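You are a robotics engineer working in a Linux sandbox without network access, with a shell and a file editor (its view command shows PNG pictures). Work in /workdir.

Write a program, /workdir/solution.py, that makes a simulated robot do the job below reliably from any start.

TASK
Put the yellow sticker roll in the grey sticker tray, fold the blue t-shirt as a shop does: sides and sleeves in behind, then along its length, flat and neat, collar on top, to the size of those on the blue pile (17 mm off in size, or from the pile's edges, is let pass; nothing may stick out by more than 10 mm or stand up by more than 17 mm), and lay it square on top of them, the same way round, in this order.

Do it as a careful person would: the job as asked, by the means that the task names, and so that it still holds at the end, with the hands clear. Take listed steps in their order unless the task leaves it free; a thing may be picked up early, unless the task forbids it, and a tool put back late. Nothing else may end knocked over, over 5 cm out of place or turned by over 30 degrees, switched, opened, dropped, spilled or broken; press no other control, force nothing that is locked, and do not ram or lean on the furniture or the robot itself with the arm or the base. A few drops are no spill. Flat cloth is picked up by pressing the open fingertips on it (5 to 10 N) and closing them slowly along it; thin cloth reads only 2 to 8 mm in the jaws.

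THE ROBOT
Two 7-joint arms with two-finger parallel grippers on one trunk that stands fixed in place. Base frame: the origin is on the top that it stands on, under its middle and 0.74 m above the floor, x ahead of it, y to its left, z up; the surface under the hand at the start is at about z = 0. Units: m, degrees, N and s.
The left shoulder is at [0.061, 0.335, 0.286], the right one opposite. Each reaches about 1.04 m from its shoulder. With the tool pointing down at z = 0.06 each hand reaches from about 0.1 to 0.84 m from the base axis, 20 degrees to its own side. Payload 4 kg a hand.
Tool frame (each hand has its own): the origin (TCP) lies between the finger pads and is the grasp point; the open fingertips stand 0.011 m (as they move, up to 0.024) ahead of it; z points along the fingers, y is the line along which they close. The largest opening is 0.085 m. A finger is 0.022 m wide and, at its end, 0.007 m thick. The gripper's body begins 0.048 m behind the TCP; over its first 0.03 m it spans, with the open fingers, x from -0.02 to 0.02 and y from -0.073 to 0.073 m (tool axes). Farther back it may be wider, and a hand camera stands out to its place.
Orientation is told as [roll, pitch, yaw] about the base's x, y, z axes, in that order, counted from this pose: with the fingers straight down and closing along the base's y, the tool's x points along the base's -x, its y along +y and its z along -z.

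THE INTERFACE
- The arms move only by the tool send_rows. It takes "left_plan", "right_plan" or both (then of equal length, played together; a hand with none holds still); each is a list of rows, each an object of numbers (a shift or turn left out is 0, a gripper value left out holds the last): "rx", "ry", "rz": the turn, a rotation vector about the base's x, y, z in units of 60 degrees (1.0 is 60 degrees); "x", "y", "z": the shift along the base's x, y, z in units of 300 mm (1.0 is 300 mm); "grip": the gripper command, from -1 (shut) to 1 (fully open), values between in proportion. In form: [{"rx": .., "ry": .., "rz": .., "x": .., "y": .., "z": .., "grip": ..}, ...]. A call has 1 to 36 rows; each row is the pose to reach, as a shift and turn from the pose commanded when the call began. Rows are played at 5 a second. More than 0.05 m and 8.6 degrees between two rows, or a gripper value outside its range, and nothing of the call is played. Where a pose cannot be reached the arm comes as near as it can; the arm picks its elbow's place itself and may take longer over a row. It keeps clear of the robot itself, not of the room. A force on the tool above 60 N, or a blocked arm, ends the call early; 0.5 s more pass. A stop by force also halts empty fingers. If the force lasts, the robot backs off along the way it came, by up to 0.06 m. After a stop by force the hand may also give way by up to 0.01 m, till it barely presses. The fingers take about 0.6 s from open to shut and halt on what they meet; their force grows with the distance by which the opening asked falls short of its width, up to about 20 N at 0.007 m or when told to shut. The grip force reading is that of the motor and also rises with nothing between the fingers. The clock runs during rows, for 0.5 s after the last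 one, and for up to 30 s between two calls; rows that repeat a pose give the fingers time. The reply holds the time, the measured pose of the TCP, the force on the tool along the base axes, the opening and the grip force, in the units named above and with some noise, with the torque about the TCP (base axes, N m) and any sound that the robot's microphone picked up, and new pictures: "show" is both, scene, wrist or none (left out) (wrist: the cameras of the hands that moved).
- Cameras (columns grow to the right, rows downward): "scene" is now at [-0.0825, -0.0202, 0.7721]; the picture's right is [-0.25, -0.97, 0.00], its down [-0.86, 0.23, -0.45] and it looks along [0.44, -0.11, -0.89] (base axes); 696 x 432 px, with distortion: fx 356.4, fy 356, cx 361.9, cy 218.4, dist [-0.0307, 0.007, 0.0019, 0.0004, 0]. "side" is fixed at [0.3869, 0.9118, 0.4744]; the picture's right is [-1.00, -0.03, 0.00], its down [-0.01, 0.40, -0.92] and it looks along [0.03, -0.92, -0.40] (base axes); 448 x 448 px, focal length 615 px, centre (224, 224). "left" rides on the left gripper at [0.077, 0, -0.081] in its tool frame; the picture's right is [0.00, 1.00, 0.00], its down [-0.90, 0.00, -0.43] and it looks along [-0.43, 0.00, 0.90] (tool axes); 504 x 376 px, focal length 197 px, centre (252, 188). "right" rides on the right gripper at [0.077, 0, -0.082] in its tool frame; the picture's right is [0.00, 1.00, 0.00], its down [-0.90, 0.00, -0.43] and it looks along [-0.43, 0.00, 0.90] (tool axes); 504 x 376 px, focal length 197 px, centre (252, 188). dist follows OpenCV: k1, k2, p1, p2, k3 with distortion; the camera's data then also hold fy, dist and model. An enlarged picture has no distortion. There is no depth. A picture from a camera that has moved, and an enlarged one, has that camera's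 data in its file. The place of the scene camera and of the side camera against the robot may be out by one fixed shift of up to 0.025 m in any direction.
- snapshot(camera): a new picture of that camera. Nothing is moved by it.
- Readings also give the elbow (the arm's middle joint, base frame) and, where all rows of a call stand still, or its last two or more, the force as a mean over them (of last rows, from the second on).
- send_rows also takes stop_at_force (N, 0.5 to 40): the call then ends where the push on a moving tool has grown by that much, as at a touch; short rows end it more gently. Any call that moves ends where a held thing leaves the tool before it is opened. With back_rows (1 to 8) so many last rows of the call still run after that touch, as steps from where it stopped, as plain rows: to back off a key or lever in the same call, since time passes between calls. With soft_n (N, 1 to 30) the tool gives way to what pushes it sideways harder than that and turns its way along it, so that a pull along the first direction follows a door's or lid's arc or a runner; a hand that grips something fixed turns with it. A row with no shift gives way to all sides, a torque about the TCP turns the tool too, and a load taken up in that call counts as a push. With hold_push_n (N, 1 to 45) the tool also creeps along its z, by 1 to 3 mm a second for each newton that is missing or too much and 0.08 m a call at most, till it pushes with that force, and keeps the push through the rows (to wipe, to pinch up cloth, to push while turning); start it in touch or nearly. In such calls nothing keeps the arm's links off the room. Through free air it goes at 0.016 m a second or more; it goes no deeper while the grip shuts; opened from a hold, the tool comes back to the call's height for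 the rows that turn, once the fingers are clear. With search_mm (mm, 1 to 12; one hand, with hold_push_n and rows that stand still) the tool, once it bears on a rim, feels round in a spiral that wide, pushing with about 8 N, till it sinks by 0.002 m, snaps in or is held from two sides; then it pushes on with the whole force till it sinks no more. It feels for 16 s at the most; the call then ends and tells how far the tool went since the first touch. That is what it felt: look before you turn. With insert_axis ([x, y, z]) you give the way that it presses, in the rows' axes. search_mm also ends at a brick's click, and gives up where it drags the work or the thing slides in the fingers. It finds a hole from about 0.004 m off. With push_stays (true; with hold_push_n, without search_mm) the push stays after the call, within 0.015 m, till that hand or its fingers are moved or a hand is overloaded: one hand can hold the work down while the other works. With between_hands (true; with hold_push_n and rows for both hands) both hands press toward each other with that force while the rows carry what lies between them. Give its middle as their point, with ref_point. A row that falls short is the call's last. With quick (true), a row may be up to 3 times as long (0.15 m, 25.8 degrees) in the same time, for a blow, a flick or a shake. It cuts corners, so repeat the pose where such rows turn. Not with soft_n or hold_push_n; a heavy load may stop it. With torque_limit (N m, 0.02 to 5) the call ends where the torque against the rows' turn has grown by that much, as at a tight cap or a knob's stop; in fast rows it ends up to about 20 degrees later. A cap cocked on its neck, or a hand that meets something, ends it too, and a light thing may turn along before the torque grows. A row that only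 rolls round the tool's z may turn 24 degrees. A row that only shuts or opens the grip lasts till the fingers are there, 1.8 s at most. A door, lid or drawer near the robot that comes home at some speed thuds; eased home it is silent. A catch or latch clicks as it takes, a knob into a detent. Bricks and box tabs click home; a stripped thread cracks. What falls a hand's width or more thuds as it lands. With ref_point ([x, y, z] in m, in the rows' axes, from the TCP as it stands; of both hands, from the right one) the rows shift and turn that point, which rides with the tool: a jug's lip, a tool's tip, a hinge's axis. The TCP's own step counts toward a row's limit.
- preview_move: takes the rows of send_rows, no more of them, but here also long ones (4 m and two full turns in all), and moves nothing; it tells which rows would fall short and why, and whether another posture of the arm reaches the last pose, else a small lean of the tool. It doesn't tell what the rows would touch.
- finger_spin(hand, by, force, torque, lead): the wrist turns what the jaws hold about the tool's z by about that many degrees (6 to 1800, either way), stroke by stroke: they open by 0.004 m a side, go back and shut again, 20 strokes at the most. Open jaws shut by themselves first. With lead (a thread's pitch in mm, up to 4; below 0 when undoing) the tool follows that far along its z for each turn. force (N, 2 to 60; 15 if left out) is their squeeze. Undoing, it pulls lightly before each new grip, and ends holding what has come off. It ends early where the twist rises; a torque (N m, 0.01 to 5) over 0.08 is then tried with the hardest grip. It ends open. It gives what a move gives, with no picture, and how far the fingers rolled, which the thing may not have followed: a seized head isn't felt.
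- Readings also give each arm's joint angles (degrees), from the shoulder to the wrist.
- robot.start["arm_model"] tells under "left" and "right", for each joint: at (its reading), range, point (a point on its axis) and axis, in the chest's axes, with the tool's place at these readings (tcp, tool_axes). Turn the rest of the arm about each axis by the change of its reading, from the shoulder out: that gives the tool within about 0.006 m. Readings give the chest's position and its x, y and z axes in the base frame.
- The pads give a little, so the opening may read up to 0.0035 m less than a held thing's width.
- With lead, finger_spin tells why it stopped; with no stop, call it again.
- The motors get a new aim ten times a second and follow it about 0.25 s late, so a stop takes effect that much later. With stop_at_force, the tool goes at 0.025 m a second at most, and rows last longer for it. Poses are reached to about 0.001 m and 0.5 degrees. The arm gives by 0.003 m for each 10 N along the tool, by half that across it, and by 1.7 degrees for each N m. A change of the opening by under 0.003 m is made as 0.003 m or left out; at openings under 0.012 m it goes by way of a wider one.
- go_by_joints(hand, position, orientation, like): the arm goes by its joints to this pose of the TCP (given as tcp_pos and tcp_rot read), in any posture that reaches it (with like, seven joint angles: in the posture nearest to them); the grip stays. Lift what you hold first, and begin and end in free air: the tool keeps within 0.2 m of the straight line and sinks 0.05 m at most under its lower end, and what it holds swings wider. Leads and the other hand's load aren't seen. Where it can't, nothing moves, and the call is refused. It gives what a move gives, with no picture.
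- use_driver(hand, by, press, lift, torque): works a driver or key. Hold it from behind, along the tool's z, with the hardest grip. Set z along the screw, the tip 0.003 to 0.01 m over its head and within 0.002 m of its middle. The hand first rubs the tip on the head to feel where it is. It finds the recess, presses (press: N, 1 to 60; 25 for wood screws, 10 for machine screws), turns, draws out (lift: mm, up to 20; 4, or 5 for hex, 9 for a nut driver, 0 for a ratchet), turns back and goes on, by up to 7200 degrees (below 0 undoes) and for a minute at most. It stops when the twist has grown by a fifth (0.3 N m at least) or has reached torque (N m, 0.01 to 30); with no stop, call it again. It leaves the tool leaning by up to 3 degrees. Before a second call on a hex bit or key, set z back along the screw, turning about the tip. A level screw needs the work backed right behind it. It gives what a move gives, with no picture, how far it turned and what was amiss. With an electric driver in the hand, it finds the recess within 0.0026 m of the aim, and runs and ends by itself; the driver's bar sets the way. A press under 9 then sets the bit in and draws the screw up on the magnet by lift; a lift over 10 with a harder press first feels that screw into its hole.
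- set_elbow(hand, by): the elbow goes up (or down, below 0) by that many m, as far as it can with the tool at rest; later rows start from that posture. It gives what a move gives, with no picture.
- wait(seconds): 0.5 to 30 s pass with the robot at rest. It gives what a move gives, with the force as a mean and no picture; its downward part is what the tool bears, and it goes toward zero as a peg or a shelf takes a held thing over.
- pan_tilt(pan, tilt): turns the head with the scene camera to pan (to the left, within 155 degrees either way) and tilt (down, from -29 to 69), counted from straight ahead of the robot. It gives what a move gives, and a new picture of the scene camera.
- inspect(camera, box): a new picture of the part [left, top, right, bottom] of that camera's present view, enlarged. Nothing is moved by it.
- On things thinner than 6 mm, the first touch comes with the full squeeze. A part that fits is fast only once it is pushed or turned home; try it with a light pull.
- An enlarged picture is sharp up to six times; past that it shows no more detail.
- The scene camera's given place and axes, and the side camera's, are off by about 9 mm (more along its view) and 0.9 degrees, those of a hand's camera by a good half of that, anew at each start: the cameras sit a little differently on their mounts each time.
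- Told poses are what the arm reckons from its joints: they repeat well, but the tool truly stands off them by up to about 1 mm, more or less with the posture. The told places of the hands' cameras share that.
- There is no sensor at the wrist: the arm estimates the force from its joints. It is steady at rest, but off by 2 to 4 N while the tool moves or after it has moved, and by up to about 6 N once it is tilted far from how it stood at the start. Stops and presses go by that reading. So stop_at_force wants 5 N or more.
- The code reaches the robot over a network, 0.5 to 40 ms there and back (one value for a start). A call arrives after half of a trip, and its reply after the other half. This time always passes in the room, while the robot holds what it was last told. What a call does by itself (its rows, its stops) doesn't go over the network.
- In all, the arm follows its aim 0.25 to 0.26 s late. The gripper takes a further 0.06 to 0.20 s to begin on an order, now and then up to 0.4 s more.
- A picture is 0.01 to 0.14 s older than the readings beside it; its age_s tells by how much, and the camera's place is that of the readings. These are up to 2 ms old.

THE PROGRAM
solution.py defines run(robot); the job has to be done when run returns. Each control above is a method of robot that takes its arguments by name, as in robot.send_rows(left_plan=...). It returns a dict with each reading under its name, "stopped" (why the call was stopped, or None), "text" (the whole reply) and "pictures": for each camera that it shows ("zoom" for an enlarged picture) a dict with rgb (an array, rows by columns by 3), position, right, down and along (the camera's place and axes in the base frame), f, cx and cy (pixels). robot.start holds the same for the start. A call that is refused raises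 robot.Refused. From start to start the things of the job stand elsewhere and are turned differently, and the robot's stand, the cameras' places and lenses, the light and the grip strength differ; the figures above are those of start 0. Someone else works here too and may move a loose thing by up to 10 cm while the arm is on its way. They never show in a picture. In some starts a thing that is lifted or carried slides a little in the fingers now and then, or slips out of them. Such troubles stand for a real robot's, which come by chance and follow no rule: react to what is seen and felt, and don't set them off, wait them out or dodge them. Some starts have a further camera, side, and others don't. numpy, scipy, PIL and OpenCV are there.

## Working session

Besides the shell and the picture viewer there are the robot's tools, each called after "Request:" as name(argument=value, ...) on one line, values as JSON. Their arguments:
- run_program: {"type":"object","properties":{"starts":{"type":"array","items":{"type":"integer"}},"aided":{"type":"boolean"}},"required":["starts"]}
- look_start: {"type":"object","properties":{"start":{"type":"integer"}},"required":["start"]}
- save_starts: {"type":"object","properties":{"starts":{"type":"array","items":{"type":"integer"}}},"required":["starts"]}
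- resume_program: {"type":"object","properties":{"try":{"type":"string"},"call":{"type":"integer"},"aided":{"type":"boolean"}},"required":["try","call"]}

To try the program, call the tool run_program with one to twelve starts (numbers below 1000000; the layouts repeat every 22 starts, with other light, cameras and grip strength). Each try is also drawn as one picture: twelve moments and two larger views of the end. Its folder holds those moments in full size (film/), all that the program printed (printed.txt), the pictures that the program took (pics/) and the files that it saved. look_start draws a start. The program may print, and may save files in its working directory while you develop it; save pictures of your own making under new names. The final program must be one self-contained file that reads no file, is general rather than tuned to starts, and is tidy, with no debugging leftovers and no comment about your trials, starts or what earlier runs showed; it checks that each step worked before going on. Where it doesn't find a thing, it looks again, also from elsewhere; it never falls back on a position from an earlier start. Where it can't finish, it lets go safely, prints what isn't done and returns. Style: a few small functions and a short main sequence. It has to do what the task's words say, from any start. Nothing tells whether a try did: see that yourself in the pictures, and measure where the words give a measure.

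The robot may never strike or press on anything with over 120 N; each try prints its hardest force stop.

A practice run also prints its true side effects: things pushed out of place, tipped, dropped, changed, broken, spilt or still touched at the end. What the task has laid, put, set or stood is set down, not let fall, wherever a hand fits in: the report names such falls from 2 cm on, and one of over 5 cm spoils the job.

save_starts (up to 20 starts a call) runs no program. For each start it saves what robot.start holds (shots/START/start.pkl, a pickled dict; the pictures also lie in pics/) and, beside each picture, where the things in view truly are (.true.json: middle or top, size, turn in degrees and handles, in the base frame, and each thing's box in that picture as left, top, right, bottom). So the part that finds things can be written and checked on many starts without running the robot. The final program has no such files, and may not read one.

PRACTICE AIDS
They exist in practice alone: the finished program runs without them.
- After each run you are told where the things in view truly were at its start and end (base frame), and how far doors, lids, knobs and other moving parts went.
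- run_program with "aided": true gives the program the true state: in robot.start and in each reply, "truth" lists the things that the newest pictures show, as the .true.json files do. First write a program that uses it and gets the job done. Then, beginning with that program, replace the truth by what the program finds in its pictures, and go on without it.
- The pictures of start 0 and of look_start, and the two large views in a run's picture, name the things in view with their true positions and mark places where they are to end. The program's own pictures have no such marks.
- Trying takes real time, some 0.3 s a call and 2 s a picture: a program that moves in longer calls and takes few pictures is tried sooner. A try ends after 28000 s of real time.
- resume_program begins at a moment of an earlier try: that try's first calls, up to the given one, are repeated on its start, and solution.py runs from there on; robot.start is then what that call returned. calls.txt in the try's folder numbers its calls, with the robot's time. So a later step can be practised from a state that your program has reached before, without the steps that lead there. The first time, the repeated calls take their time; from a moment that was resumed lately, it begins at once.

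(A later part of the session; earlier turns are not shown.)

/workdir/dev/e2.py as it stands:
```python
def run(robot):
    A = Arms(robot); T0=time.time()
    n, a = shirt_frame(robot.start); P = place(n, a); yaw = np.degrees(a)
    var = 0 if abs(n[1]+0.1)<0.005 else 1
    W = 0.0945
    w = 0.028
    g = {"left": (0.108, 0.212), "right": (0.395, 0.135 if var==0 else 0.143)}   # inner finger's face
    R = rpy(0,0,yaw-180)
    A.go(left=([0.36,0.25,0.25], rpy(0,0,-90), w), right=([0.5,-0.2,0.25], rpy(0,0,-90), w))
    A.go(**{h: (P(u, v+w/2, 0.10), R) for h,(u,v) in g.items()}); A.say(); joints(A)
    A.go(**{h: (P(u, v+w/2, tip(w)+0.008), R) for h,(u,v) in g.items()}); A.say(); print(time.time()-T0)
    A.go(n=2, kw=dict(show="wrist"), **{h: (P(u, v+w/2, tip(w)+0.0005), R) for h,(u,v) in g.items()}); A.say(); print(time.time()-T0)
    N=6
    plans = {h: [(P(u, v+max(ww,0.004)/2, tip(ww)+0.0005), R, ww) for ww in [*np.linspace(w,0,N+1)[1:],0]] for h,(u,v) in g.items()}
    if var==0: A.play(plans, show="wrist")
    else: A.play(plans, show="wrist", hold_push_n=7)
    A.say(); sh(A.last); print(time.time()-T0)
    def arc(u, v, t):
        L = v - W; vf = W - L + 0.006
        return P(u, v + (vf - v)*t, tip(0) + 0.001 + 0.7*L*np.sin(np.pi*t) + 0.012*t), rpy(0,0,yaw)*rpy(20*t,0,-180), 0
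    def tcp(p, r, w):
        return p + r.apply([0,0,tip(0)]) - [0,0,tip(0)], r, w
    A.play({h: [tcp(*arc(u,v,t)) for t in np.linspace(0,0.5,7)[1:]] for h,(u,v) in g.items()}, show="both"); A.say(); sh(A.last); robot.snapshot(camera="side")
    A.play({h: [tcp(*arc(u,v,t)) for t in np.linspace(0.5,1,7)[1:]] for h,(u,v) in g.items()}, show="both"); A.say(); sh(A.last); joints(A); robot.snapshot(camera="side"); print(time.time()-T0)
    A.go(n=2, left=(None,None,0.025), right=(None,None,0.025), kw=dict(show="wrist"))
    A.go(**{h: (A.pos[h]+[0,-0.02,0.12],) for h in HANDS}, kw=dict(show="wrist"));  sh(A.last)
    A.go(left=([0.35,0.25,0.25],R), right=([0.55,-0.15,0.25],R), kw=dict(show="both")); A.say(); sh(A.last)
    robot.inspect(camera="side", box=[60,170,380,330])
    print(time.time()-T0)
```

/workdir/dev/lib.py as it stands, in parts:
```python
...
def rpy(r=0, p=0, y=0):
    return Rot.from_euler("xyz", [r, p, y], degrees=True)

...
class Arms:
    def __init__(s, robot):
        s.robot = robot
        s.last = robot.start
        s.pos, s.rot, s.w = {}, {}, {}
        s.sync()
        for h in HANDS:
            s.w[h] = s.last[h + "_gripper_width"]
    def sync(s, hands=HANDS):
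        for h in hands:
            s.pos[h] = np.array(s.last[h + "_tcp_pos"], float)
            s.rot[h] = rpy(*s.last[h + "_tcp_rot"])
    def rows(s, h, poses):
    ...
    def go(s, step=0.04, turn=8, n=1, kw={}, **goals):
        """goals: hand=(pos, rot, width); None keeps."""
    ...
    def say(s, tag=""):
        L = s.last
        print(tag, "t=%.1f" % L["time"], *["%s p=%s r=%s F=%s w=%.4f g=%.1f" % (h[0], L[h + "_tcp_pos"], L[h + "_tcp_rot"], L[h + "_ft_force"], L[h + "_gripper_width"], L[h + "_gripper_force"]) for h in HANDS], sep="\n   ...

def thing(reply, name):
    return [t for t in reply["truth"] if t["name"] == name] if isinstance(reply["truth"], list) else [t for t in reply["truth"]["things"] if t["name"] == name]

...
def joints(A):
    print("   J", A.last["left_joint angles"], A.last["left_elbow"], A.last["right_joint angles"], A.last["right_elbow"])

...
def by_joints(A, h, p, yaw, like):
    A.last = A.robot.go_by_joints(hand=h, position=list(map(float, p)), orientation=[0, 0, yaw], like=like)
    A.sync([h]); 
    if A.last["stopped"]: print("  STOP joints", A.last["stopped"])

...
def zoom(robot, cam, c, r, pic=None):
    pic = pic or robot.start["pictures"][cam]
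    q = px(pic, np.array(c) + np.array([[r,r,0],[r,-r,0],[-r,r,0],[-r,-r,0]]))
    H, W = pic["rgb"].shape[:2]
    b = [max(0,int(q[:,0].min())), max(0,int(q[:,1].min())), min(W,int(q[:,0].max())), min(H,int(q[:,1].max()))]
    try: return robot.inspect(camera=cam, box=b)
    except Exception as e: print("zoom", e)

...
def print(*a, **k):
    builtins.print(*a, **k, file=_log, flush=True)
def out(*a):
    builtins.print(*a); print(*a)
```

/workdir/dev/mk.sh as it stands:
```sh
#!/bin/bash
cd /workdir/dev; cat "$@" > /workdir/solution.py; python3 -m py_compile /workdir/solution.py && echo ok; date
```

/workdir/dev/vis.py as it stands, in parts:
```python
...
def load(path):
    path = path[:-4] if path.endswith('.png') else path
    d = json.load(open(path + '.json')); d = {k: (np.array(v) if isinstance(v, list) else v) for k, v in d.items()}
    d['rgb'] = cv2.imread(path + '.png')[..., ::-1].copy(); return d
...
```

View /workdir/pics/m.png

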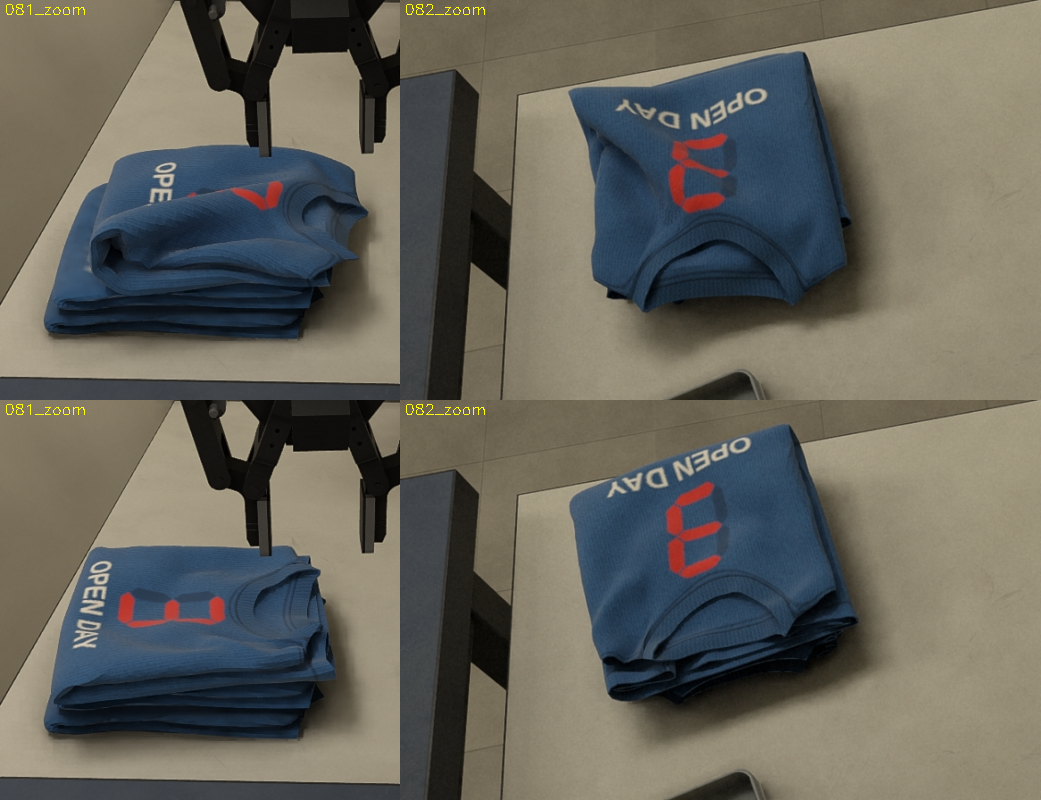

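```bash
cd /workdir; cat > dev/e10.py <<'EOF'
def keep(A, tag):
    pickle.dump({k: v for k, v in A.last.items()}, open(tag + ".pkl", "wb"))
def run(robot):
    A = Arms(robot); T0=time.time()
    pickle.dump(robot.start["truth"], open("truth.pkl","wb"))
    by_joints(A, "left", [0.42, 0.22, 0.34], 180, [10, 15, 0, 82, 0, 83, -10])
    by_joints(A, "right", [0.42, -0.15, 0.34], 180, [25, 18, 0, 80, 0, 82, -25]); joints(A)
    A.go(kw=dict(show="wrist"), left=(), right=()); keep(A, "v0")
    A.go(kw=dict(show="wrist"), left=([0.40,0.20,0.34], rpy(0,0,270)), right=([0.38,-0.18,0.34], rpy(0,0,90))); keep(A, "v1"); joints(A)
    A.go(left=([0.42,0.17,0.34], rpy(0,0,225)), right=(None, rpy(0,0,180)))
    A.go(kw=dict(show="wrist"), left=([0.42,0.14,0.34], rpy(0,0,180)), right=([0.38,-0.14,0.34], rpy(0,0,270))); keep(A, "v2"); joints(A)
    A.go(right=([0.42,-0.2,0.3], rpy(0,0,180)))
    r = np.array(thing(robot.start,"yellow sticker roll")[0]["centre"]); t = np.array(thing(robot.start,"day tray")[0]["top"])
    sh_ = np.array([0.06, 0.33])
    az = lambda p: np.degrees(np.arctan2(*(p[:2]-sh_)[::-1]))
    lean = np.degrees(np.arcsin(np.clip((0.31-np.linalg.norm(t[:2]-sh_))/0.31, 0.1, 0.55)))
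    R = lambda p: rpy(0,0,az(p))*rpy(0,lean,0)*rpy(0,0,180)
    g = R(r).apply([0,0,0.012])
    A.go(kw=dict(show="wrist"), left=(r+g+[0,0,0.06], R(r), 0.085)); keep(A, "hover")
    A.go(left=(r+g+[0,0,0.002],)); A.go(n=2, left=(None,None,0.03)); A.say("roll"); joints(A)
    A.go(left=(r+g+[0,0,0.06],)); g = R(t).apply([0,0,0.012])
    A.go(kw=dict(show="wrist"), left=(t+g+[0,0,0.14], R(t))); keep(A, "overtray")
    A.go(left=(t+g+[0,0,0.0145],), step=0.03); A.say("put"); joints(A)
    A.go(left=(None,None,0.062)); A.go(left=(t+g+[0.03,0,0.12],))
    A.go(kw=dict(show="wrist"), left=([0.36,0.25,0.30], rpy(0,0,180), 0.085)); keep(A, "tray")
    p = max(thing(robot.start,"folded blue t-shirt"), key=lambda t: t["centre"][2])["centre"]
    A.go(kw=dict(show="wrist"), left=([p[0],p[1]-0.05,0.26], rpy(0,0,270), 0.085)); keep(A, "pile")
    out(round(time.time()-T0))
EOF
dev/mk.sh lib.py e10.py; python3 - <<'EOF'
import json,glob
for k in range(12):
    names={}
    for f in glob.glob(f'/workdir/shots/{k}/pics/*.true.json'):
        for t in json.load(open(f))['things']:
            if not any(s in t['name'] for s in ('t-shirt','tray','sticker roll')): names[t['name']]=t.get('centre')
    print(k,names)
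EOF
```

```text
ok
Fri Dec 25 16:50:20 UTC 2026
0 {'pliers': [0.27, 0.588, 0.068]}
1 {'pliers': [0.22, 0.588, 0.068], 'steel parts dish': [0.24, 0.74, 0.081]}
2 {'pliers': [0.27, 0.588, 0.068]}
3 {'pliers': [0.27, 0.538, 0.068]}
4 {'pliers': [0.22, 0.588, 0.068]}
5 {'pliers': [0.27, 0.588, 0.068]}
6 {'pliers': [0.22, 0.588, 0.068]}
7 {}
8 {'pliers': [0.27, 0.538, 0.068]}
9 {'pliers': [0.27, 0.538, 0.068]}
10 {'pliers': [0.27, 0.538, 0.068]}
11 {'pliers': [0.27, 0.538, 0.068]}
```

Request:
run_program(starts=[22,23,24,25,26,27,28,29,30,31,32,33], aided=true)

```text
start 22: the program crashed; ended at 18 s after 2 calls; force stops 0; side effects: none; picture: runs/015_start22/film.png
truly, at the start (base frame, m): yellow sticker roll middle [0.539, 0.253, 0.054], turned 94.0 degrees; day tray top [0.266, 0.289, 0.004], turned 103.0 degrees; blue t-shirt middle [0.389, -0.1, 0.002], its own corners (two of the hem, then the upper outer ends) [[0.62, 0.067, 0.002], [0.621, -0.266, 0.002], [0.274, -0.352, 0.003], [0.274, 0.153, 0.003]], the middle of its top edge [0.186, -0.1, 0.002], 100% lying open; folded blue t-shirt middle [0.513, 0.246, 0.031], turned 95.0 degrees; folded blue t-shirt middle [0.511, 0.251, 0.01], turned 93.0 degrees; grey sticker tray middle [0.266, 0.289, 0.011], turned 103.0 degrees; pliers middle [0.27, 0.588, 0.068], turned 170.0 degrees
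truly, at the end (base frame, m): yellow sticker roll middle [0.539, 0.253, 0.054], turned 94.0 degrees; day tray top [0.266, 0.289, 0.004], turned 103.0 degrees; blue t-shirt middle [0.389, -0.1, 0.002], its own corners (two of the hem, then the upper outer ends) [[0.62, 0.067, 0.002], [0.621, -0.266, 0.002], [0.274, -0.352, 0.003], [0.274, 0.153, 0.003]], the middle of its top edge [0.186, -0.1, 0.002], 100% lying open; folded blue t-shirt middle [0.513, 0.246, 0.031], turned 95.0 degrees; folded blue t-shirt middle [0.511, 0.251, 0.01], turned 93.0 degrees; grey sticker tray middle [0.266, 0.289, 0.011], turned 103.0 degrees
Traceback (most recent call last):
  File "solution.py", line 141, in run
    A.go(kw=dict(show="wrist"), left=(), right=()); keep(A, "v0")
    ~~~~^^^^^^^^^^^^^^^^^^^^^^^^^^^^^^^^^^^^^^^^^^
  File "solution.py", line 56, in go
    p, r, w = (list(g) + [None, None])[:3]
    ^^^^^^^
ValueError: not enough values to unpack (expected 3, got 2)

start 23: the program crashed; ended at 16 s after 2 calls; force stops 0; side effects: none; picture: runs/015_start23/film.png
truly, at the start (base frame, m): yellow sticker roll middle [0.475, 0.289, 0.054], turned 96.0 degrees; day tray top [0.227, 0.338, 0.004], turned 99.0 degrees; blue t-shirt middle [0.372, -0.134, 0.002], its own corners (two of the hem, then the upper outer ends) [[0.596, 0.042, 0.002], [0.61, -0.29, 0.002], [0.268, -0.391, 0.003], [0.246, 0.113, 0.003]], the middle of its top edge [0.169, -0.143, 0.002], 100% lying open; folded blue t-shirt middle [0.449, 0.281, 0.031], turned 98.0 degrees; folded blue t-shirt middle [0.447, 0.285, 0.01], turned 95.0 degrees; pliers middle [0.22, 0.588, 0.068], turned 170.0 degrees; grey sticker tray middle [0.227, 0.338, 0.011], turned 99.0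 degrees; steel parts dish middle [0.24, 0.74, 0.081], turned 90.0 degrees
truly, at the end (base frame, m): yellow sticker roll middle [0.475, 0.289, 0.054], turned 96.0 degrees; day tray top [0.227, 0.338, 0.004], turned 99.0 degrees; blue t-shirt middle [0.372, -0.134, 0.002], its own corners (two of the hem, then the upper outer ends) [[0.596, 0.042, 0.002], [0.61, -0.29, 0.002], [0.268, -0.391, 0.003], [0.246, 0.113, 0.003]], the middle of its top edge [0.169, -0.143, 0.002], 100% lying open; folded blue t-shirt middle [0.449, 0.281, 0.031], turned 98.0 degrees; folded blue t-shirt middle [0.447, 0.285, 0.01], turned 95.0 degrees; grey sticker tray middle [0.227, 0.338, 0.011], turned 99.0 degrees
Traceback (most recent call last):
  File "solution.py", line 141, in run
    A.go(kw=dict(show="wrist"), left=(), right=()); keep(A, "v0")
    ~~~~^^^^^^^^^^^^^^^^^^^^^^^^^^^^^^^^^^^^^^^^^^
  File "solution.py", line 56, in go
    p, r, w = (list(g) + [None, None])[:3]
    ^^^^^^^
ValueError: not enough values to unpack (expected 3, got 2)

start 24: the program crashed; ended at 16 s after 2 calls; force stops 0; side effects: none; picture: runs/015_start24/film.png
truly, at the start (base frame, m): yellow sticker roll middle [0.531, 0.292, 0.054], turned 93.0 degrees; day tray top [0.185, 0.23, 0.004], turned 97.0 degrees; blue t-shirt middle [0.363, -0.133, 0.002], its own corners (two of the hem, then the upper outer ends) [[0.591, 0.038, 0.002], [0.598, -0.295, 0.002], [0.253, -0.388, 0.003], [0.243, 0.117, 0.003]], the middle of its top edge [0.16, -0.137, 0.002], 100% lying open; folded blue t-shirt middle [0.505, 0.286, 0.031], turned 94.0 degrees; folded blue t-shirt middle [0.503, 0.292, 0.01], turned 91.0 degrees; pliers middle [0.27, 0.588, 0.068], turned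 170.0 degrees
truly, at the end (base frame, m): yellow sticker roll middle [0.531, 0.292, 0.054], turned 93.0 degrees; day tray top [0.185, 0.23, 0.004], turned 97.0 degrees; blue t-shirt middle [0.363, -0.133, 0.002], its own corners (two of the hem, then the upper outer ends) [[0.591, 0.038, 0.002], [0.598, -0.295, 0.002], [0.253, -0.388, 0.003], [0.243, 0.117, 0.003]], the middle of its top edge [0.16, -0.137, 0.002], 100% lying open; folded blue t-shirt middle [0.505, 0.286, 0.031], turned 94.0 degrees; folded blue t-shirt middle [0.503, 0.292, 0.01], turned 91.0 degrees; grey sticker tray middle [0.185, 0.23, 0.011], turned 97.0 degrees
Traceback (most recent call last):
  File "solution.py", line 141, in run
    A.go(kw=dict(show="wrist"), left=(), right=()); keep(A, "v0")
    ~~~~^^^^^^^^^^^^^^^^^^^^^^^^^^^^^^^^^^^^^^^^^^
  File "solution.py", line 56, in go
    p, r, w = (list(g) + [None, None])[:3]
    ^^^^^^^
ValueError: not enough values to unpack (expected 3, got 2)

start 25: the program crashed; ended at 18 s after 2 calls; force stops 0; side effects: none; picture: runs/015_start25/film.png
truly, at the start (base frame, m): yellow sticker roll middle [0.532, 0.219, 0.054], turned 94.0 degrees; day tray top [0.222, 0.251, 0.004], turned 120.0 degrees; blue t-shirt middle [0.362, -0.177, 0.002], its own corners (two of the hem, then the upper outer ends) [[0.601, -0.021, 0.002], [0.585, -0.354, 0.002], [0.235, -0.423, 0.003], [0.259, 0.081, 0.003]], the middle of its top edge [0.159, -0.167, 0.002], 100% lying open; folded blue t-shirt middle [0.506, 0.212, 0.031], turned 95.0 degrees; folded blue t-shirt middle [0.504, 0.217, 0.01], turned 93.0 degrees; grey sticker tray middle [0.222, 0.251, 0.011], turned 120.0 degrees; pliers middle [0.27, 0.538, 0.068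], turned 170.0 degrees
truly, at the end (base frame, m): yellow sticker roll middle [0.532, 0.219, 0.054], turned 94.0 degrees; day tray top [0.222, 0.251, 0.004], turned 120.0 degrees; blue t-shirt middle [0.362, -0.177, 0.002], its own corners (two of the hem, then the upper outer ends) [[0.601, -0.021, 0.002], [0.585, -0.354, 0.002], [0.235, -0.423, 0.003], [0.259, 0.081, 0.003]], the middle of its top edge [0.159, -0.167, 0.002], 100% lying open; folded blue t-shirt middle [0.506, 0.212, 0.031], turned 95.0 degrees; folded blue t-shirt middle [0.504, 0.217, 0.01], turned 93.0 degrees; grey sticker tray middle [0.222, 0.251, 0.011], turned 120.0 degrees; pliers middle [0.27, 0.538, 0.068], turned 170.0 degrees
Traceback (most recent call last):
  File "solution.py", line 141, in run
    A.go(kw=dict(show="wrist"), left=(), right=()); keep(A, "v0")
    ~~~~^^^^^^^^^^^^^^^^^^^^^^^^^^^^^^^^^^^^^^^^^^
  File "solution.py", line 56, in go
    p, r, w = (list(g) + [None, None])[:3]
    ^^^^^^^
ValueError: not enough values to unpack (expected 3, got 2)

start 26: the program crashed; ended at 16 s after 2 calls; force stops 0; side effects: none; picture: runs/015_start26/film.png
truly, at the start (base frame, m): yellow sticker roll middle [0.495, 0.292, 0.054], turned 88.0 degrees; day tray top [0.207, 0.333, 0.004], turned 68.0 degrees; blue t-shirt middle [0.342, -0.145, 0.002], its own corners (two of the hem, then the upper outer ends) [[0.573, 0.022, 0.002], [0.574, -0.311, 0.002], [0.228, -0.397, 0.003], [0.227, 0.107, 0.003]], the middle of its top edge [0.139, -0.145, 0.002], 100% lying open; folded blue t-shirt middle [0.469, 0.288, 0.031], turned 89.0 degrees; folded blue t-shirt middle [0.47, 0.298, 0.01], turned 87.0 degrees; pliers middle [0.22, 0.588, 0.068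], turned 170.0 degrees; grey sticker tray middle [0.207, 0.333, 0.011], turned 68.0 degrees; steel parts dish middle [0.24, 0.74, 0.081], turned 90.0 degrees
truly, at the end (base frame, m): yellow sticker roll middle [0.495, 0.292, 0.054], turned 88.0 degrees; day tray top [0.207, 0.333, 0.004], turned 68.0 degrees; blue t-shirt middle [0.342, -0.145, 0.002], its own corners (two of the hem, then the upper outer ends) [[0.573, 0.022, 0.002], [0.574, -0.311, 0.002], [0.228, -0.397, 0.003], [0.227, 0.107, 0.003]], the middle of its top edge [0.139, -0.145, 0.002], 100% lying open; folded blue t-shirt middle [0.469, 0.288, 0.031], turned 89.0 degrees; folded blue t-shirt middle [0.47, 0.298, 0.01], turned 87.0 degrees; grey sticker tray middle [0.207, 0.333, 0.011], turned 68.0 degrees
Traceback (most recent call last):
  File "solution.py", line 141, in run
    A.go(kw=dict(show="wrist"), left=(), right=()); keep(A, "v0")
    ~~~~^^^^^^^^^^^^^^^^^^^^^^^^^^^^^^^^^^^^^^^^^^
  File "solution.py", line 56, in go
    p, r, w = (list(g) + [None, None])[:3]
    ^^^^^^^
ValueError: not enough values to unpack (expected 3, got 2)

start 27: the program crashed; ended at 18 s after 2 calls; force stops 0; side effects: none; picture: runs/015_start27/film.png
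truly, at the start (base frame, m): yellow sticker roll middle [0.53, 0.257, 0.054], turned 87.0 degrees; day tray top [0.271, 0.249, 0.004], turned 77.0 degrees; blue t-shirt middle [0.377, -0.14, 0.002], its own corners (two of the hem, then the upper outer ends) [[0.623, 0.004, 0.002], [0.592, -0.327, 0.002], [0.239, -0.381, 0.003], [0.286, 0.122, 0.003]], the middle of its top edge [0.175, -0.122, 0.002], 100% lying open; folded blue t-shirt middle [0.504, 0.253, 0.031], turned 88.0 degrees; folded blue t-shirt middle [0.506, 0.264, 0.01], turned 86.0 degrees; grey sticker tray middle [0.271, 0.249, 0.011], turned 77.0 degrees; pliers middle [0.27, 0.588, 0.068], turned 170.0 degrees
truly, at the end (base frame, m): yellow sticker roll middle [0.53, 0.257, 0.054], turned 87.0 degrees; day tray top [0.271, 0.249, 0.004], turned 77.0 degrees; blue t-shirt middle [0.377, -0.14, 0.002], its own corners (two of the hem, then the upper outer ends) [[0.623, 0.004, 0.002], [0.592, -0.327, 0.002], [0.239, -0.381, 0.003], [0.286, 0.122, 0.003]], the middle of its top edge [0.175, -0.122, 0.002], 100% lying open; folded blue t-shirt middle [0.504, 0.253, 0.031], turned 88.0 degrees; folded blue t-shirt middle [0.506, 0.264, 0.01], turned 86.0 degrees; grey sticker tray middle [0.271, 0.249, 0.011], turned 77.0 degrees
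Traceback (most recent call last):
  File "solution.py", line 141, in run
    A.go(kw=dict(show="wrist"), left=(), right=()); keep(A, "v0")
    ~~~~^^^^^^^^^^^^^^^^^^^^^^^^^^^^^^^^^^^^^^^^^^
  File "solution.py", line 56, in go
    p, r, w = (list(g) + [None, None])[:3]
    ^^^^^^^
ValueError: not enough values to unpack (expected 3, got 2)

start 28: the program crashed; ended at 17 s after 2 calls; force stops 0; side effects: none; picture: runs/015_start28/film.png
truly, at the start (base frame, m): yellow sticker roll middle [0.493, 0.213, 0.054], turned 91.0 degrees; day tray top [0.238, 0.244, 0.004], turned 76.0 degrees; blue t-shirt middle [0.313, -0.141, 0.002], its own corners (two of the hem, then the upper outer ends) [[0.528, 0.046, 0.002], [0.559, -0.285, 0.002], [0.221, -0.402, 0.003], [0.176, 0.1, 0.003]], the middle of its top edge [0.111, -0.159, 0.002], 100% lying open; folded blue t-shirt middle [0.467, 0.208, 0.031], turned 92.0 degrees; folded blue t-shirt middle [0.468, 0.216, 0.01], turned 89.0 degrees; grey sticker tray middle [0.238, 0.244, 0.011], turned 76.0 degrees
truly, at the end (base frame, m): yellow sticker roll middle [0.493, 0.213, 0.054], turned 91.0 degrees; day tray top [0.238, 0.244, 0.004], turned 76.0 degrees; blue t-shirt middle [0.313, -0.141, 0.002], its own corners (two of the hem, then the upper outer ends) [[0.528, 0.046, 0.002], [0.559, -0.285, 0.002], [0.221, -0.402, 0.003], [0.176, 0.1, 0.003]], the middle of its top edge [0.111, -0.159, 0.002], 100% lying open; folded blue t-shirt middle [0.467, 0.208, 0.031], turned 92.0 degrees; folded blue t-shirt middle [0.468, 0.216, 0.01], turned 89.0 degrees; grey sticker tray middle [0.238, 0.244, 0.011], turned 76.0 degrees
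Traceback (most recent call last):
  File "solution.py", line 141, in run
    A.go(kw=dict(show="wrist"), left=(), right=()); keep(A, "v0")
    ~~~~^^^^^^^^^^^^^^^^^^^^^^^^^^^^^^^^^^^^^^^^^^
  File "solution.py", line 56, in go
    p, r, w = (list(g) + [None, None])[:3]
    ^^^^^^^
ValueError: not enough values to unpack (expected 3, got 2)

start 29: the program crashed; ended at 18 s after 2 calls; force stops 0; side effects: none; picture: runs/015_start29/film.png
truly, at the start (base frame, m): yellow sticker roll middle [0.52, 0.193, 0.054], turned 79.0 degrees; day tray top [0.176, 0.225, 0.004], turned 82.0 degrees; blue t-shirt middle [0.38, -0.191, 0.002], its own corners (two of the hem, then the upper outer ends) [[0.629, -0.051, 0.002], [0.592, -0.382, 0.002], [0.238, -0.429, 0.003], [0.294, 0.072, 0.003]], the middle of its top edge [0.178, -0.169, 0.002], 100% lying open; folded blue t-shirt middle [0.493, 0.193, 0.031], turned 80.0 degrees; folded blue t-shirt middle [0.496, 0.205, 0.01], turned 77.0 degrees; pliers middle [0.27, 0.538, 0.068], turned 170.0 degrees; grey sticker tray middle [0.176, 0.225, 0.011], turned 82.0 degrees
truly, at the end (base frame, m): yellow sticker roll middle [0.52, 0.193, 0.054], turned 79.0 degrees; day tray top [0.176, 0.225, 0.004], turned 82.0 degrees; blue t-shirt middle [0.38, -0.191, 0.002], its own corners (two of the hem, then the upper outer ends) [[0.629, -0.051, 0.002], [0.592, -0.382, 0.002], [0.238, -0.429, 0.003], [0.294, 0.072, 0.003]], the middle of its top edge [0.178, -0.169, 0.002], 100% lying open; folded blue t-shirt middle [0.493, 0.193, 0.031], turned 80.0 degrees; folded blue t-shirt middle [0.496, 0.205, 0.01], turned 77.0 degrees; grey sticker tray middle [0.176, 0.225, 0.011], turned 82.0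 degrees; pliers middle [0.27, 0.538, 0.068], turned 170.0 degrees
Traceback (most recent call last):
  File "solution.py", line 141, in run
    A.go(kw=dict(show="wrist"), left=(), right=()); keep(A, "v0")
    ~~~~^^^^^^^^^^^^^^^^^^^^^^^^^^^^^^^^^^^^^^^^^^
  File "solution.py", line 56, in go
    p, r, w = (list(g) + [None, None])[:3]
    ^^^^^^^
ValueError: not enough values to unpack (expected 3, got 2)

start 30: the program crashed; ended at 19 s after 2 calls; force stops 0; side effects: none; picture: runs/015_start30/film.png
truly, at the start (base frame, m): yellow sticker roll middle [0.523, 0.24, 0.054], turned 93.0 degrees; day tray top [0.195, 0.248, 0.004], turned 87.0 degrees; blue t-shirt middle [0.389, -0.192, 0.002], its own corners (two of the hem, then the upper outer ends) [[0.631, -0.042, 0.002], [0.609, -0.374, 0.002], [0.257, -0.436, 0.003], [0.291, 0.067, 0.003]], the middle of its top edge [0.187, -0.179, 0.002], 100% lying open; folded blue t-shirt middle [0.497, 0.234, 0.031], turned 94.0 degrees; folded blue t-shirt middle [0.496, 0.24, 0.01], turned 91.0 degrees; grey sticker tray middle [0.195, 0.248, 0.011], turned 87.0 degrees
truly, at the end (base frame, m): yellow sticker roll middle [0.523, 0.24, 0.054], turned 93.0 degrees; day tray top [0.195, 0.248, 0.004], turned 87.0 degrees; blue t-shirt middle [0.389, -0.192, 0.002], its own corners (two of the hem, then the upper outer ends) [[0.631, -0.042, 0.002], [0.609, -0.374, 0.002], [0.257, -0.436, 0.003], [0.291, 0.067, 0.003]], the middle of its top edge [0.187, -0.179, 0.002], 100% lying open; folded blue t-shirt middle [0.497, 0.234, 0.031], turned 94.0 degrees; folded blue t-shirt middle [0.496, 0.24, 0.01], turned 91.0 degrees; grey sticker tray middle [0.195, 0.248, 0.011],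 turned 87.0 degrees; pliers middle [0.27, 0.538, 0.068], turned 170.0 degrees
Traceback (most recent call last):
  File "solution.py", line 141, in run
    A.go(kw=dict(show="wrist"), left=(), right=()); keep(A, "v0")
    ~~~~^^^^^^^^^^^^^^^^^^^^^^^^^^^^^^^^^^^^^^^^^^
  File "solution.py", line 56, in go
    p, r, w = (list(g) + [None, None])[:3]
    ^^^^^^^
ValueError: not enough values to unpack (expected 3, got 2)

start 31: the program crashed; ended at 18 s after 2 calls; force stops 0; side effects: none; picture: runs/015_start31/film.png
truly, at the start (base frame, m): yellow sticker roll middle [0.529, 0.233, 0.054], turned 97.0 degrees; day tray top [0.268, 0.228, 0.004], turned 106.0 degrees; blue t-shirt middle [0.369, -0.179, 0.002], its own corners (two of the hem, then the upper outer ends) [[0.591, 0.0, 0.002], [0.609, -0.333, 0.002], [0.268, -0.437, 0.003], [0.241, 0.067, 0.003]], the middle of its top edge [0.166, -0.19, 0.002], 100% lying open; folded blue t-shirt middle [0.504, 0.225, 0.031], turned 99.0 degrees; folded blue t-shirt middle [0.502, 0.228, 0.01], turned 96.0 degrees; grey sticker tray middle [0.268, 0.228, 0.011], turned 106.0 degrees; pliers middle [0.27, 0.538, 0.068], turned 170.0 degrees
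truly, at the end (base frame, m): yellow sticker roll middle [0.529, 0.233, 0.054], turned 97.0 degrees; day tray top [0.268, 0.228, 0.004], turned 106.0 degrees; blue t-shirt middle [0.369, -0.179, 0.002], its own corners (two of the hem, then the upper outer ends) [[0.591, 0.0, 0.002], [0.609, -0.333, 0.002], [0.268, -0.437, 0.003], [0.241, 0.067, 0.003]], the middle of its top edge [0.166, -0.19, 0.002], 100% lying open; folded blue t-shirt middle [0.504, 0.225, 0.031], turned 99.0 degrees; folded blue t-shirt middle [0.502, 0.228, 0.01], turned 96.0 degrees; grey sticker tray middle [0.268, 0.228, 0.011], turned 106.0 degrees; pliers middle [0.27, 0.538, 0.068], turned 170.0 degrees
Traceback (most recent call last):
  File "solution.py", line 141, in run
    A.go(kw=dict(show="wrist"), left=(), right=()); keep(A, "v0")
    ~~~~^^^^^^^^^^^^^^^^^^^^^^^^^^^^^^^^^^^^^^^^^^
  File "solution.py", line 56, in go
    p, r, w = (list(g) + [None, None])[:3]
    ^^^^^^^
ValueError: not enough values to unpack (expected 3, got 2)

start 32: the program crashed; ended at 18 s after 2 calls; force stops 0; side effects: none; picture: runs/015_start32/film.png
truly, at the start (base frame, m): yellow sticker roll middle [0.542, 0.221, 0.054], turned 88.0 degrees; day tray top [0.245, 0.208, 0.004], turned 88.0 degrees; blue t-shirt middle [0.331, -0.171, 0.002], its own corners (two of the hem, then the upper outer ends) [[0.559, 0.0, 0.002], [0.566, -0.333, 0.002], [0.221, -0.426, 0.003], [0.211, 0.079, 0.003]], the middle of its top edge [0.128, -0.175, 0.002], 100% lying open; folded blue t-shirt middle [0.516, 0.216, 0.031], turned 90.0 degrees; folded blue t-shirt middle [0.517, 0.226, 0.01], turned 87.0 degrees; grey sticker tray middle [0.245, 0.208, 0.011], turned 88.0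 degrees; pliers middle [0.27, 0.538, 0.068], turned 170.0 degrees
truly, at the end (base frame, m): yellow sticker roll middle [0.542, 0.221, 0.054], turned 88.0 degrees; day tray top [0.245, 0.208, 0.004], turned 88.0 degrees; blue t-shirt middle [0.331, -0.171, 0.002], its own corners (two of the hem, then the upper outer ends) [[0.559, 0.0, 0.002], [0.566, -0.333, 0.002], [0.221, -0.426, 0.003], [0.211, 0.079, 0.003]], the middle of its top edge [0.128, -0.175, 0.002], 100% lying open; folded blue t-shirt middle [0.516, 0.216, 0.031], turned 90.0 degrees; folded blue t-shirt middle [0.517, 0.226, 0.01], turned 87.0 degrees; grey sticker tray middle [0.245, 0.208, 0.011], turned 88.0 degrees; pliers middle [0.27, 0.538, 0.068], turned 170.0 degrees
Traceback (most recent call last):
  File "solution.py", line 141, in run
    A.go(kw=dict(show="wrist"), left=(), right=()); keep(A, "v0")
    ~~~~^^^^^^^^^^^^^^^^^^^^^^^^^^^^^^^^^^^^^^^^^^
  File "solution.py", line 56, in go
    p, r, w = (list(g) + [None, None])[:3]
    ^^^^^^^
ValueError: not enough values to unpack (expected 3, got 2)

start 33: the program crashed; ended at 18 s after 2 calls; force stops 0; side effects: none; picture: runs/015_start33/film.png
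truly, at the start (base frame, m): yellow sticker roll middle [0.522, 0.201, 0.054], turned 97.0 degrees; day tray top [0.216, 0.253, 0.004], turned 69.0 degrees; blue t-shirt middle [0.406, -0.174, 0.002], its own corners (two of the hem, then the upper outer ends) [[0.636, -0.006, 0.002], [0.639, -0.339, 0.002], [0.293, -0.427, 0.003], [0.289, 0.078, 0.003]], the middle of its top edge [0.203, -0.175, 0.002], 100% lying open; folded blue t-shirt middle [0.497, 0.193, 0.031], turned 98.0 degrees; folded blue t-shirt middle [0.495, 0.196, 0.01], turned 95.0 degrees; grey sticker tray middle [0.216, 0.253, 0.011], turned 69.0 degrees
truly, at the end (base frame, m): yellow sticker roll middle [0.522, 0.201, 0.054], turned 97.0 degrees; day tray top [0.216, 0.253, 0.004], turned 69.0 degrees; blue t-shirt middle [0.406, -0.174, 0.002], its own corners (two of the hem, then the upper outer ends) [[0.636, -0.006, 0.002], [0.639, -0.339, 0.002], [0.293, -0.427, 0.003], [0.289, 0.078, 0.003]], the middle of its top edge [0.203, -0.175, 0.002], 100% lying open; folded blue t-shirt middle [0.497, 0.193, 0.031], turned 98.0 degrees; folded blue t-shirt middle [0.495, 0.196, 0.01], turned 95.0 degrees; grey sticker tray middle [0.216, 0.253, 0.011], turned 69.0 degrees; pliers middle [0.27, 0.538, 0.068], turned 170.0 degrees
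Traceback (most recent call last):
  File "solution.py", line 141, in run
    A.go(kw=dict(show="wrist"), left=(), right=()); keep(A, "v0")
    ~~~~^^^^^^^^^^^^^^^^^^^^^^^^^^^^^^^^^^^^^^^^^^
  File "solution.py", line 56, in go
    p, r, w = (list(g) + [None, None])[:3]
    ^^^^^^^
ValueError: not enough values to unpack (expected 3, got 2)
```

```bash
cd /workdir; cat > dev/fake.py <<'EOF'
#!/usr/bin/env python3
"""dry run of solution.py against a kinematics-free mock: catches code errors and over-long rows"""
import sys, os, pickle, json, runpy, numpy as np
from scipy.spatial.transform import Rotation as Rot
class Refused(Exception): pass
class Fake:
    Refused = Refused
    def __init__(s, k):
        s.start = pickle.load(open(f'/workdir/shots/{k}/start.pkl','rb'))
        s.start['truth'] = json.load(open(f'/workdir/shots/{k}/pics/000_scene.true.json'))['things']
        s.start.setdefault('stopped', None); s.st = dict(s.start); s.n = 0; s.st['time'] = 0
    def reply(s):
        s.n += 1; r = dict(s.st); r['pictures'] = dict(s.start['pictures'], zoom=s.start['pictures']['left']); r['text'] = ''; return r
    def send_rows(s, left_plan=None, right_plan=None, **kw):
        if left_plan and right_plan: assert len(left_plan) == len(right_plan)
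        for h, plan in (('left', left_plan), ('right', right_plan)):
            if plan is None: continue
            assert 1 <= len(plan) <= 36; json.dumps(plan)
            p0, r0 = np.zeros(3), Rot.identity()
            for row in plan:
                p = 0.3*np.array([row.get(k,0) for k in 'xyz']); r = Rot.from_rotvec(60*np.array([row.get('r'+k,0) for k in 'xyz']), degrees=True)
                d = (r*r0.inv()).as_rotvec(degrees=True); lim = 24 if np.linalg.norm(d[:2]) < 0.01 and np.linalg.norm(p-p0) < 1e-6 else 8.6
                assert np.linalg.norm(p-p0) <= 0.05 and np.linalg.norm(d) <= lim, (h, np.linalg.norm(p-p0), d); p0, r0 = p, r
                if 'grip' in row: s.st[h+'_gripper_width'] = max(0.006, (row['grip']+1)/2*0.085)
            s.st[h+'_tcp_pos'] = list(s.st[h+'_tcp_pos'] + p)
            s.st[h+'_tcp_rot'] = list((r*Rot.from_euler('xyz', s.st[h+'_tcp_rot'], degrees=True)).as_euler('xyz', degrees=True))
        s.st['time'] += 0.5 + 0.2*len(left_plan or right_plan)
        return s.reply()
    def go_by_joints(s, hand, position, orientation, like=None):
        s.st[hand+'_tcp_pos'], s.st[hand+'_tcp_rot'] = position, orientation; return s.reply()
    def __getattr__(s, name):
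        if name in ('inspect','snapshot','wait','pan_tilt','set_elbow','preview_move'): return lambda **k: s.reply()
        raise AttributeError(name)
os.makedirs('/tmp/fake', exist_ok=True); os.chdir('/tmp/fake')
for k in sys.argv[1:] or ['0']:
    F = Fake(k); runpy.run_path('/workdir/solution.py')['run'](F); print('dry run', k, 'calls', F.n, 'time', round(F.st['time']))
EOF
chmod +x dev/fake.py; sed -i 's/(list(g) + \[None, None\])/(list(g) + [None] * 3)/' dev/lib.py; dev/mk.sh lib.py e10.py; dev/fake.py 0 8
```

```text
ok
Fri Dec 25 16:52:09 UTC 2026
0
dry run 0 calls 17 time 26
0
dry run 8 calls 17 time 27
```

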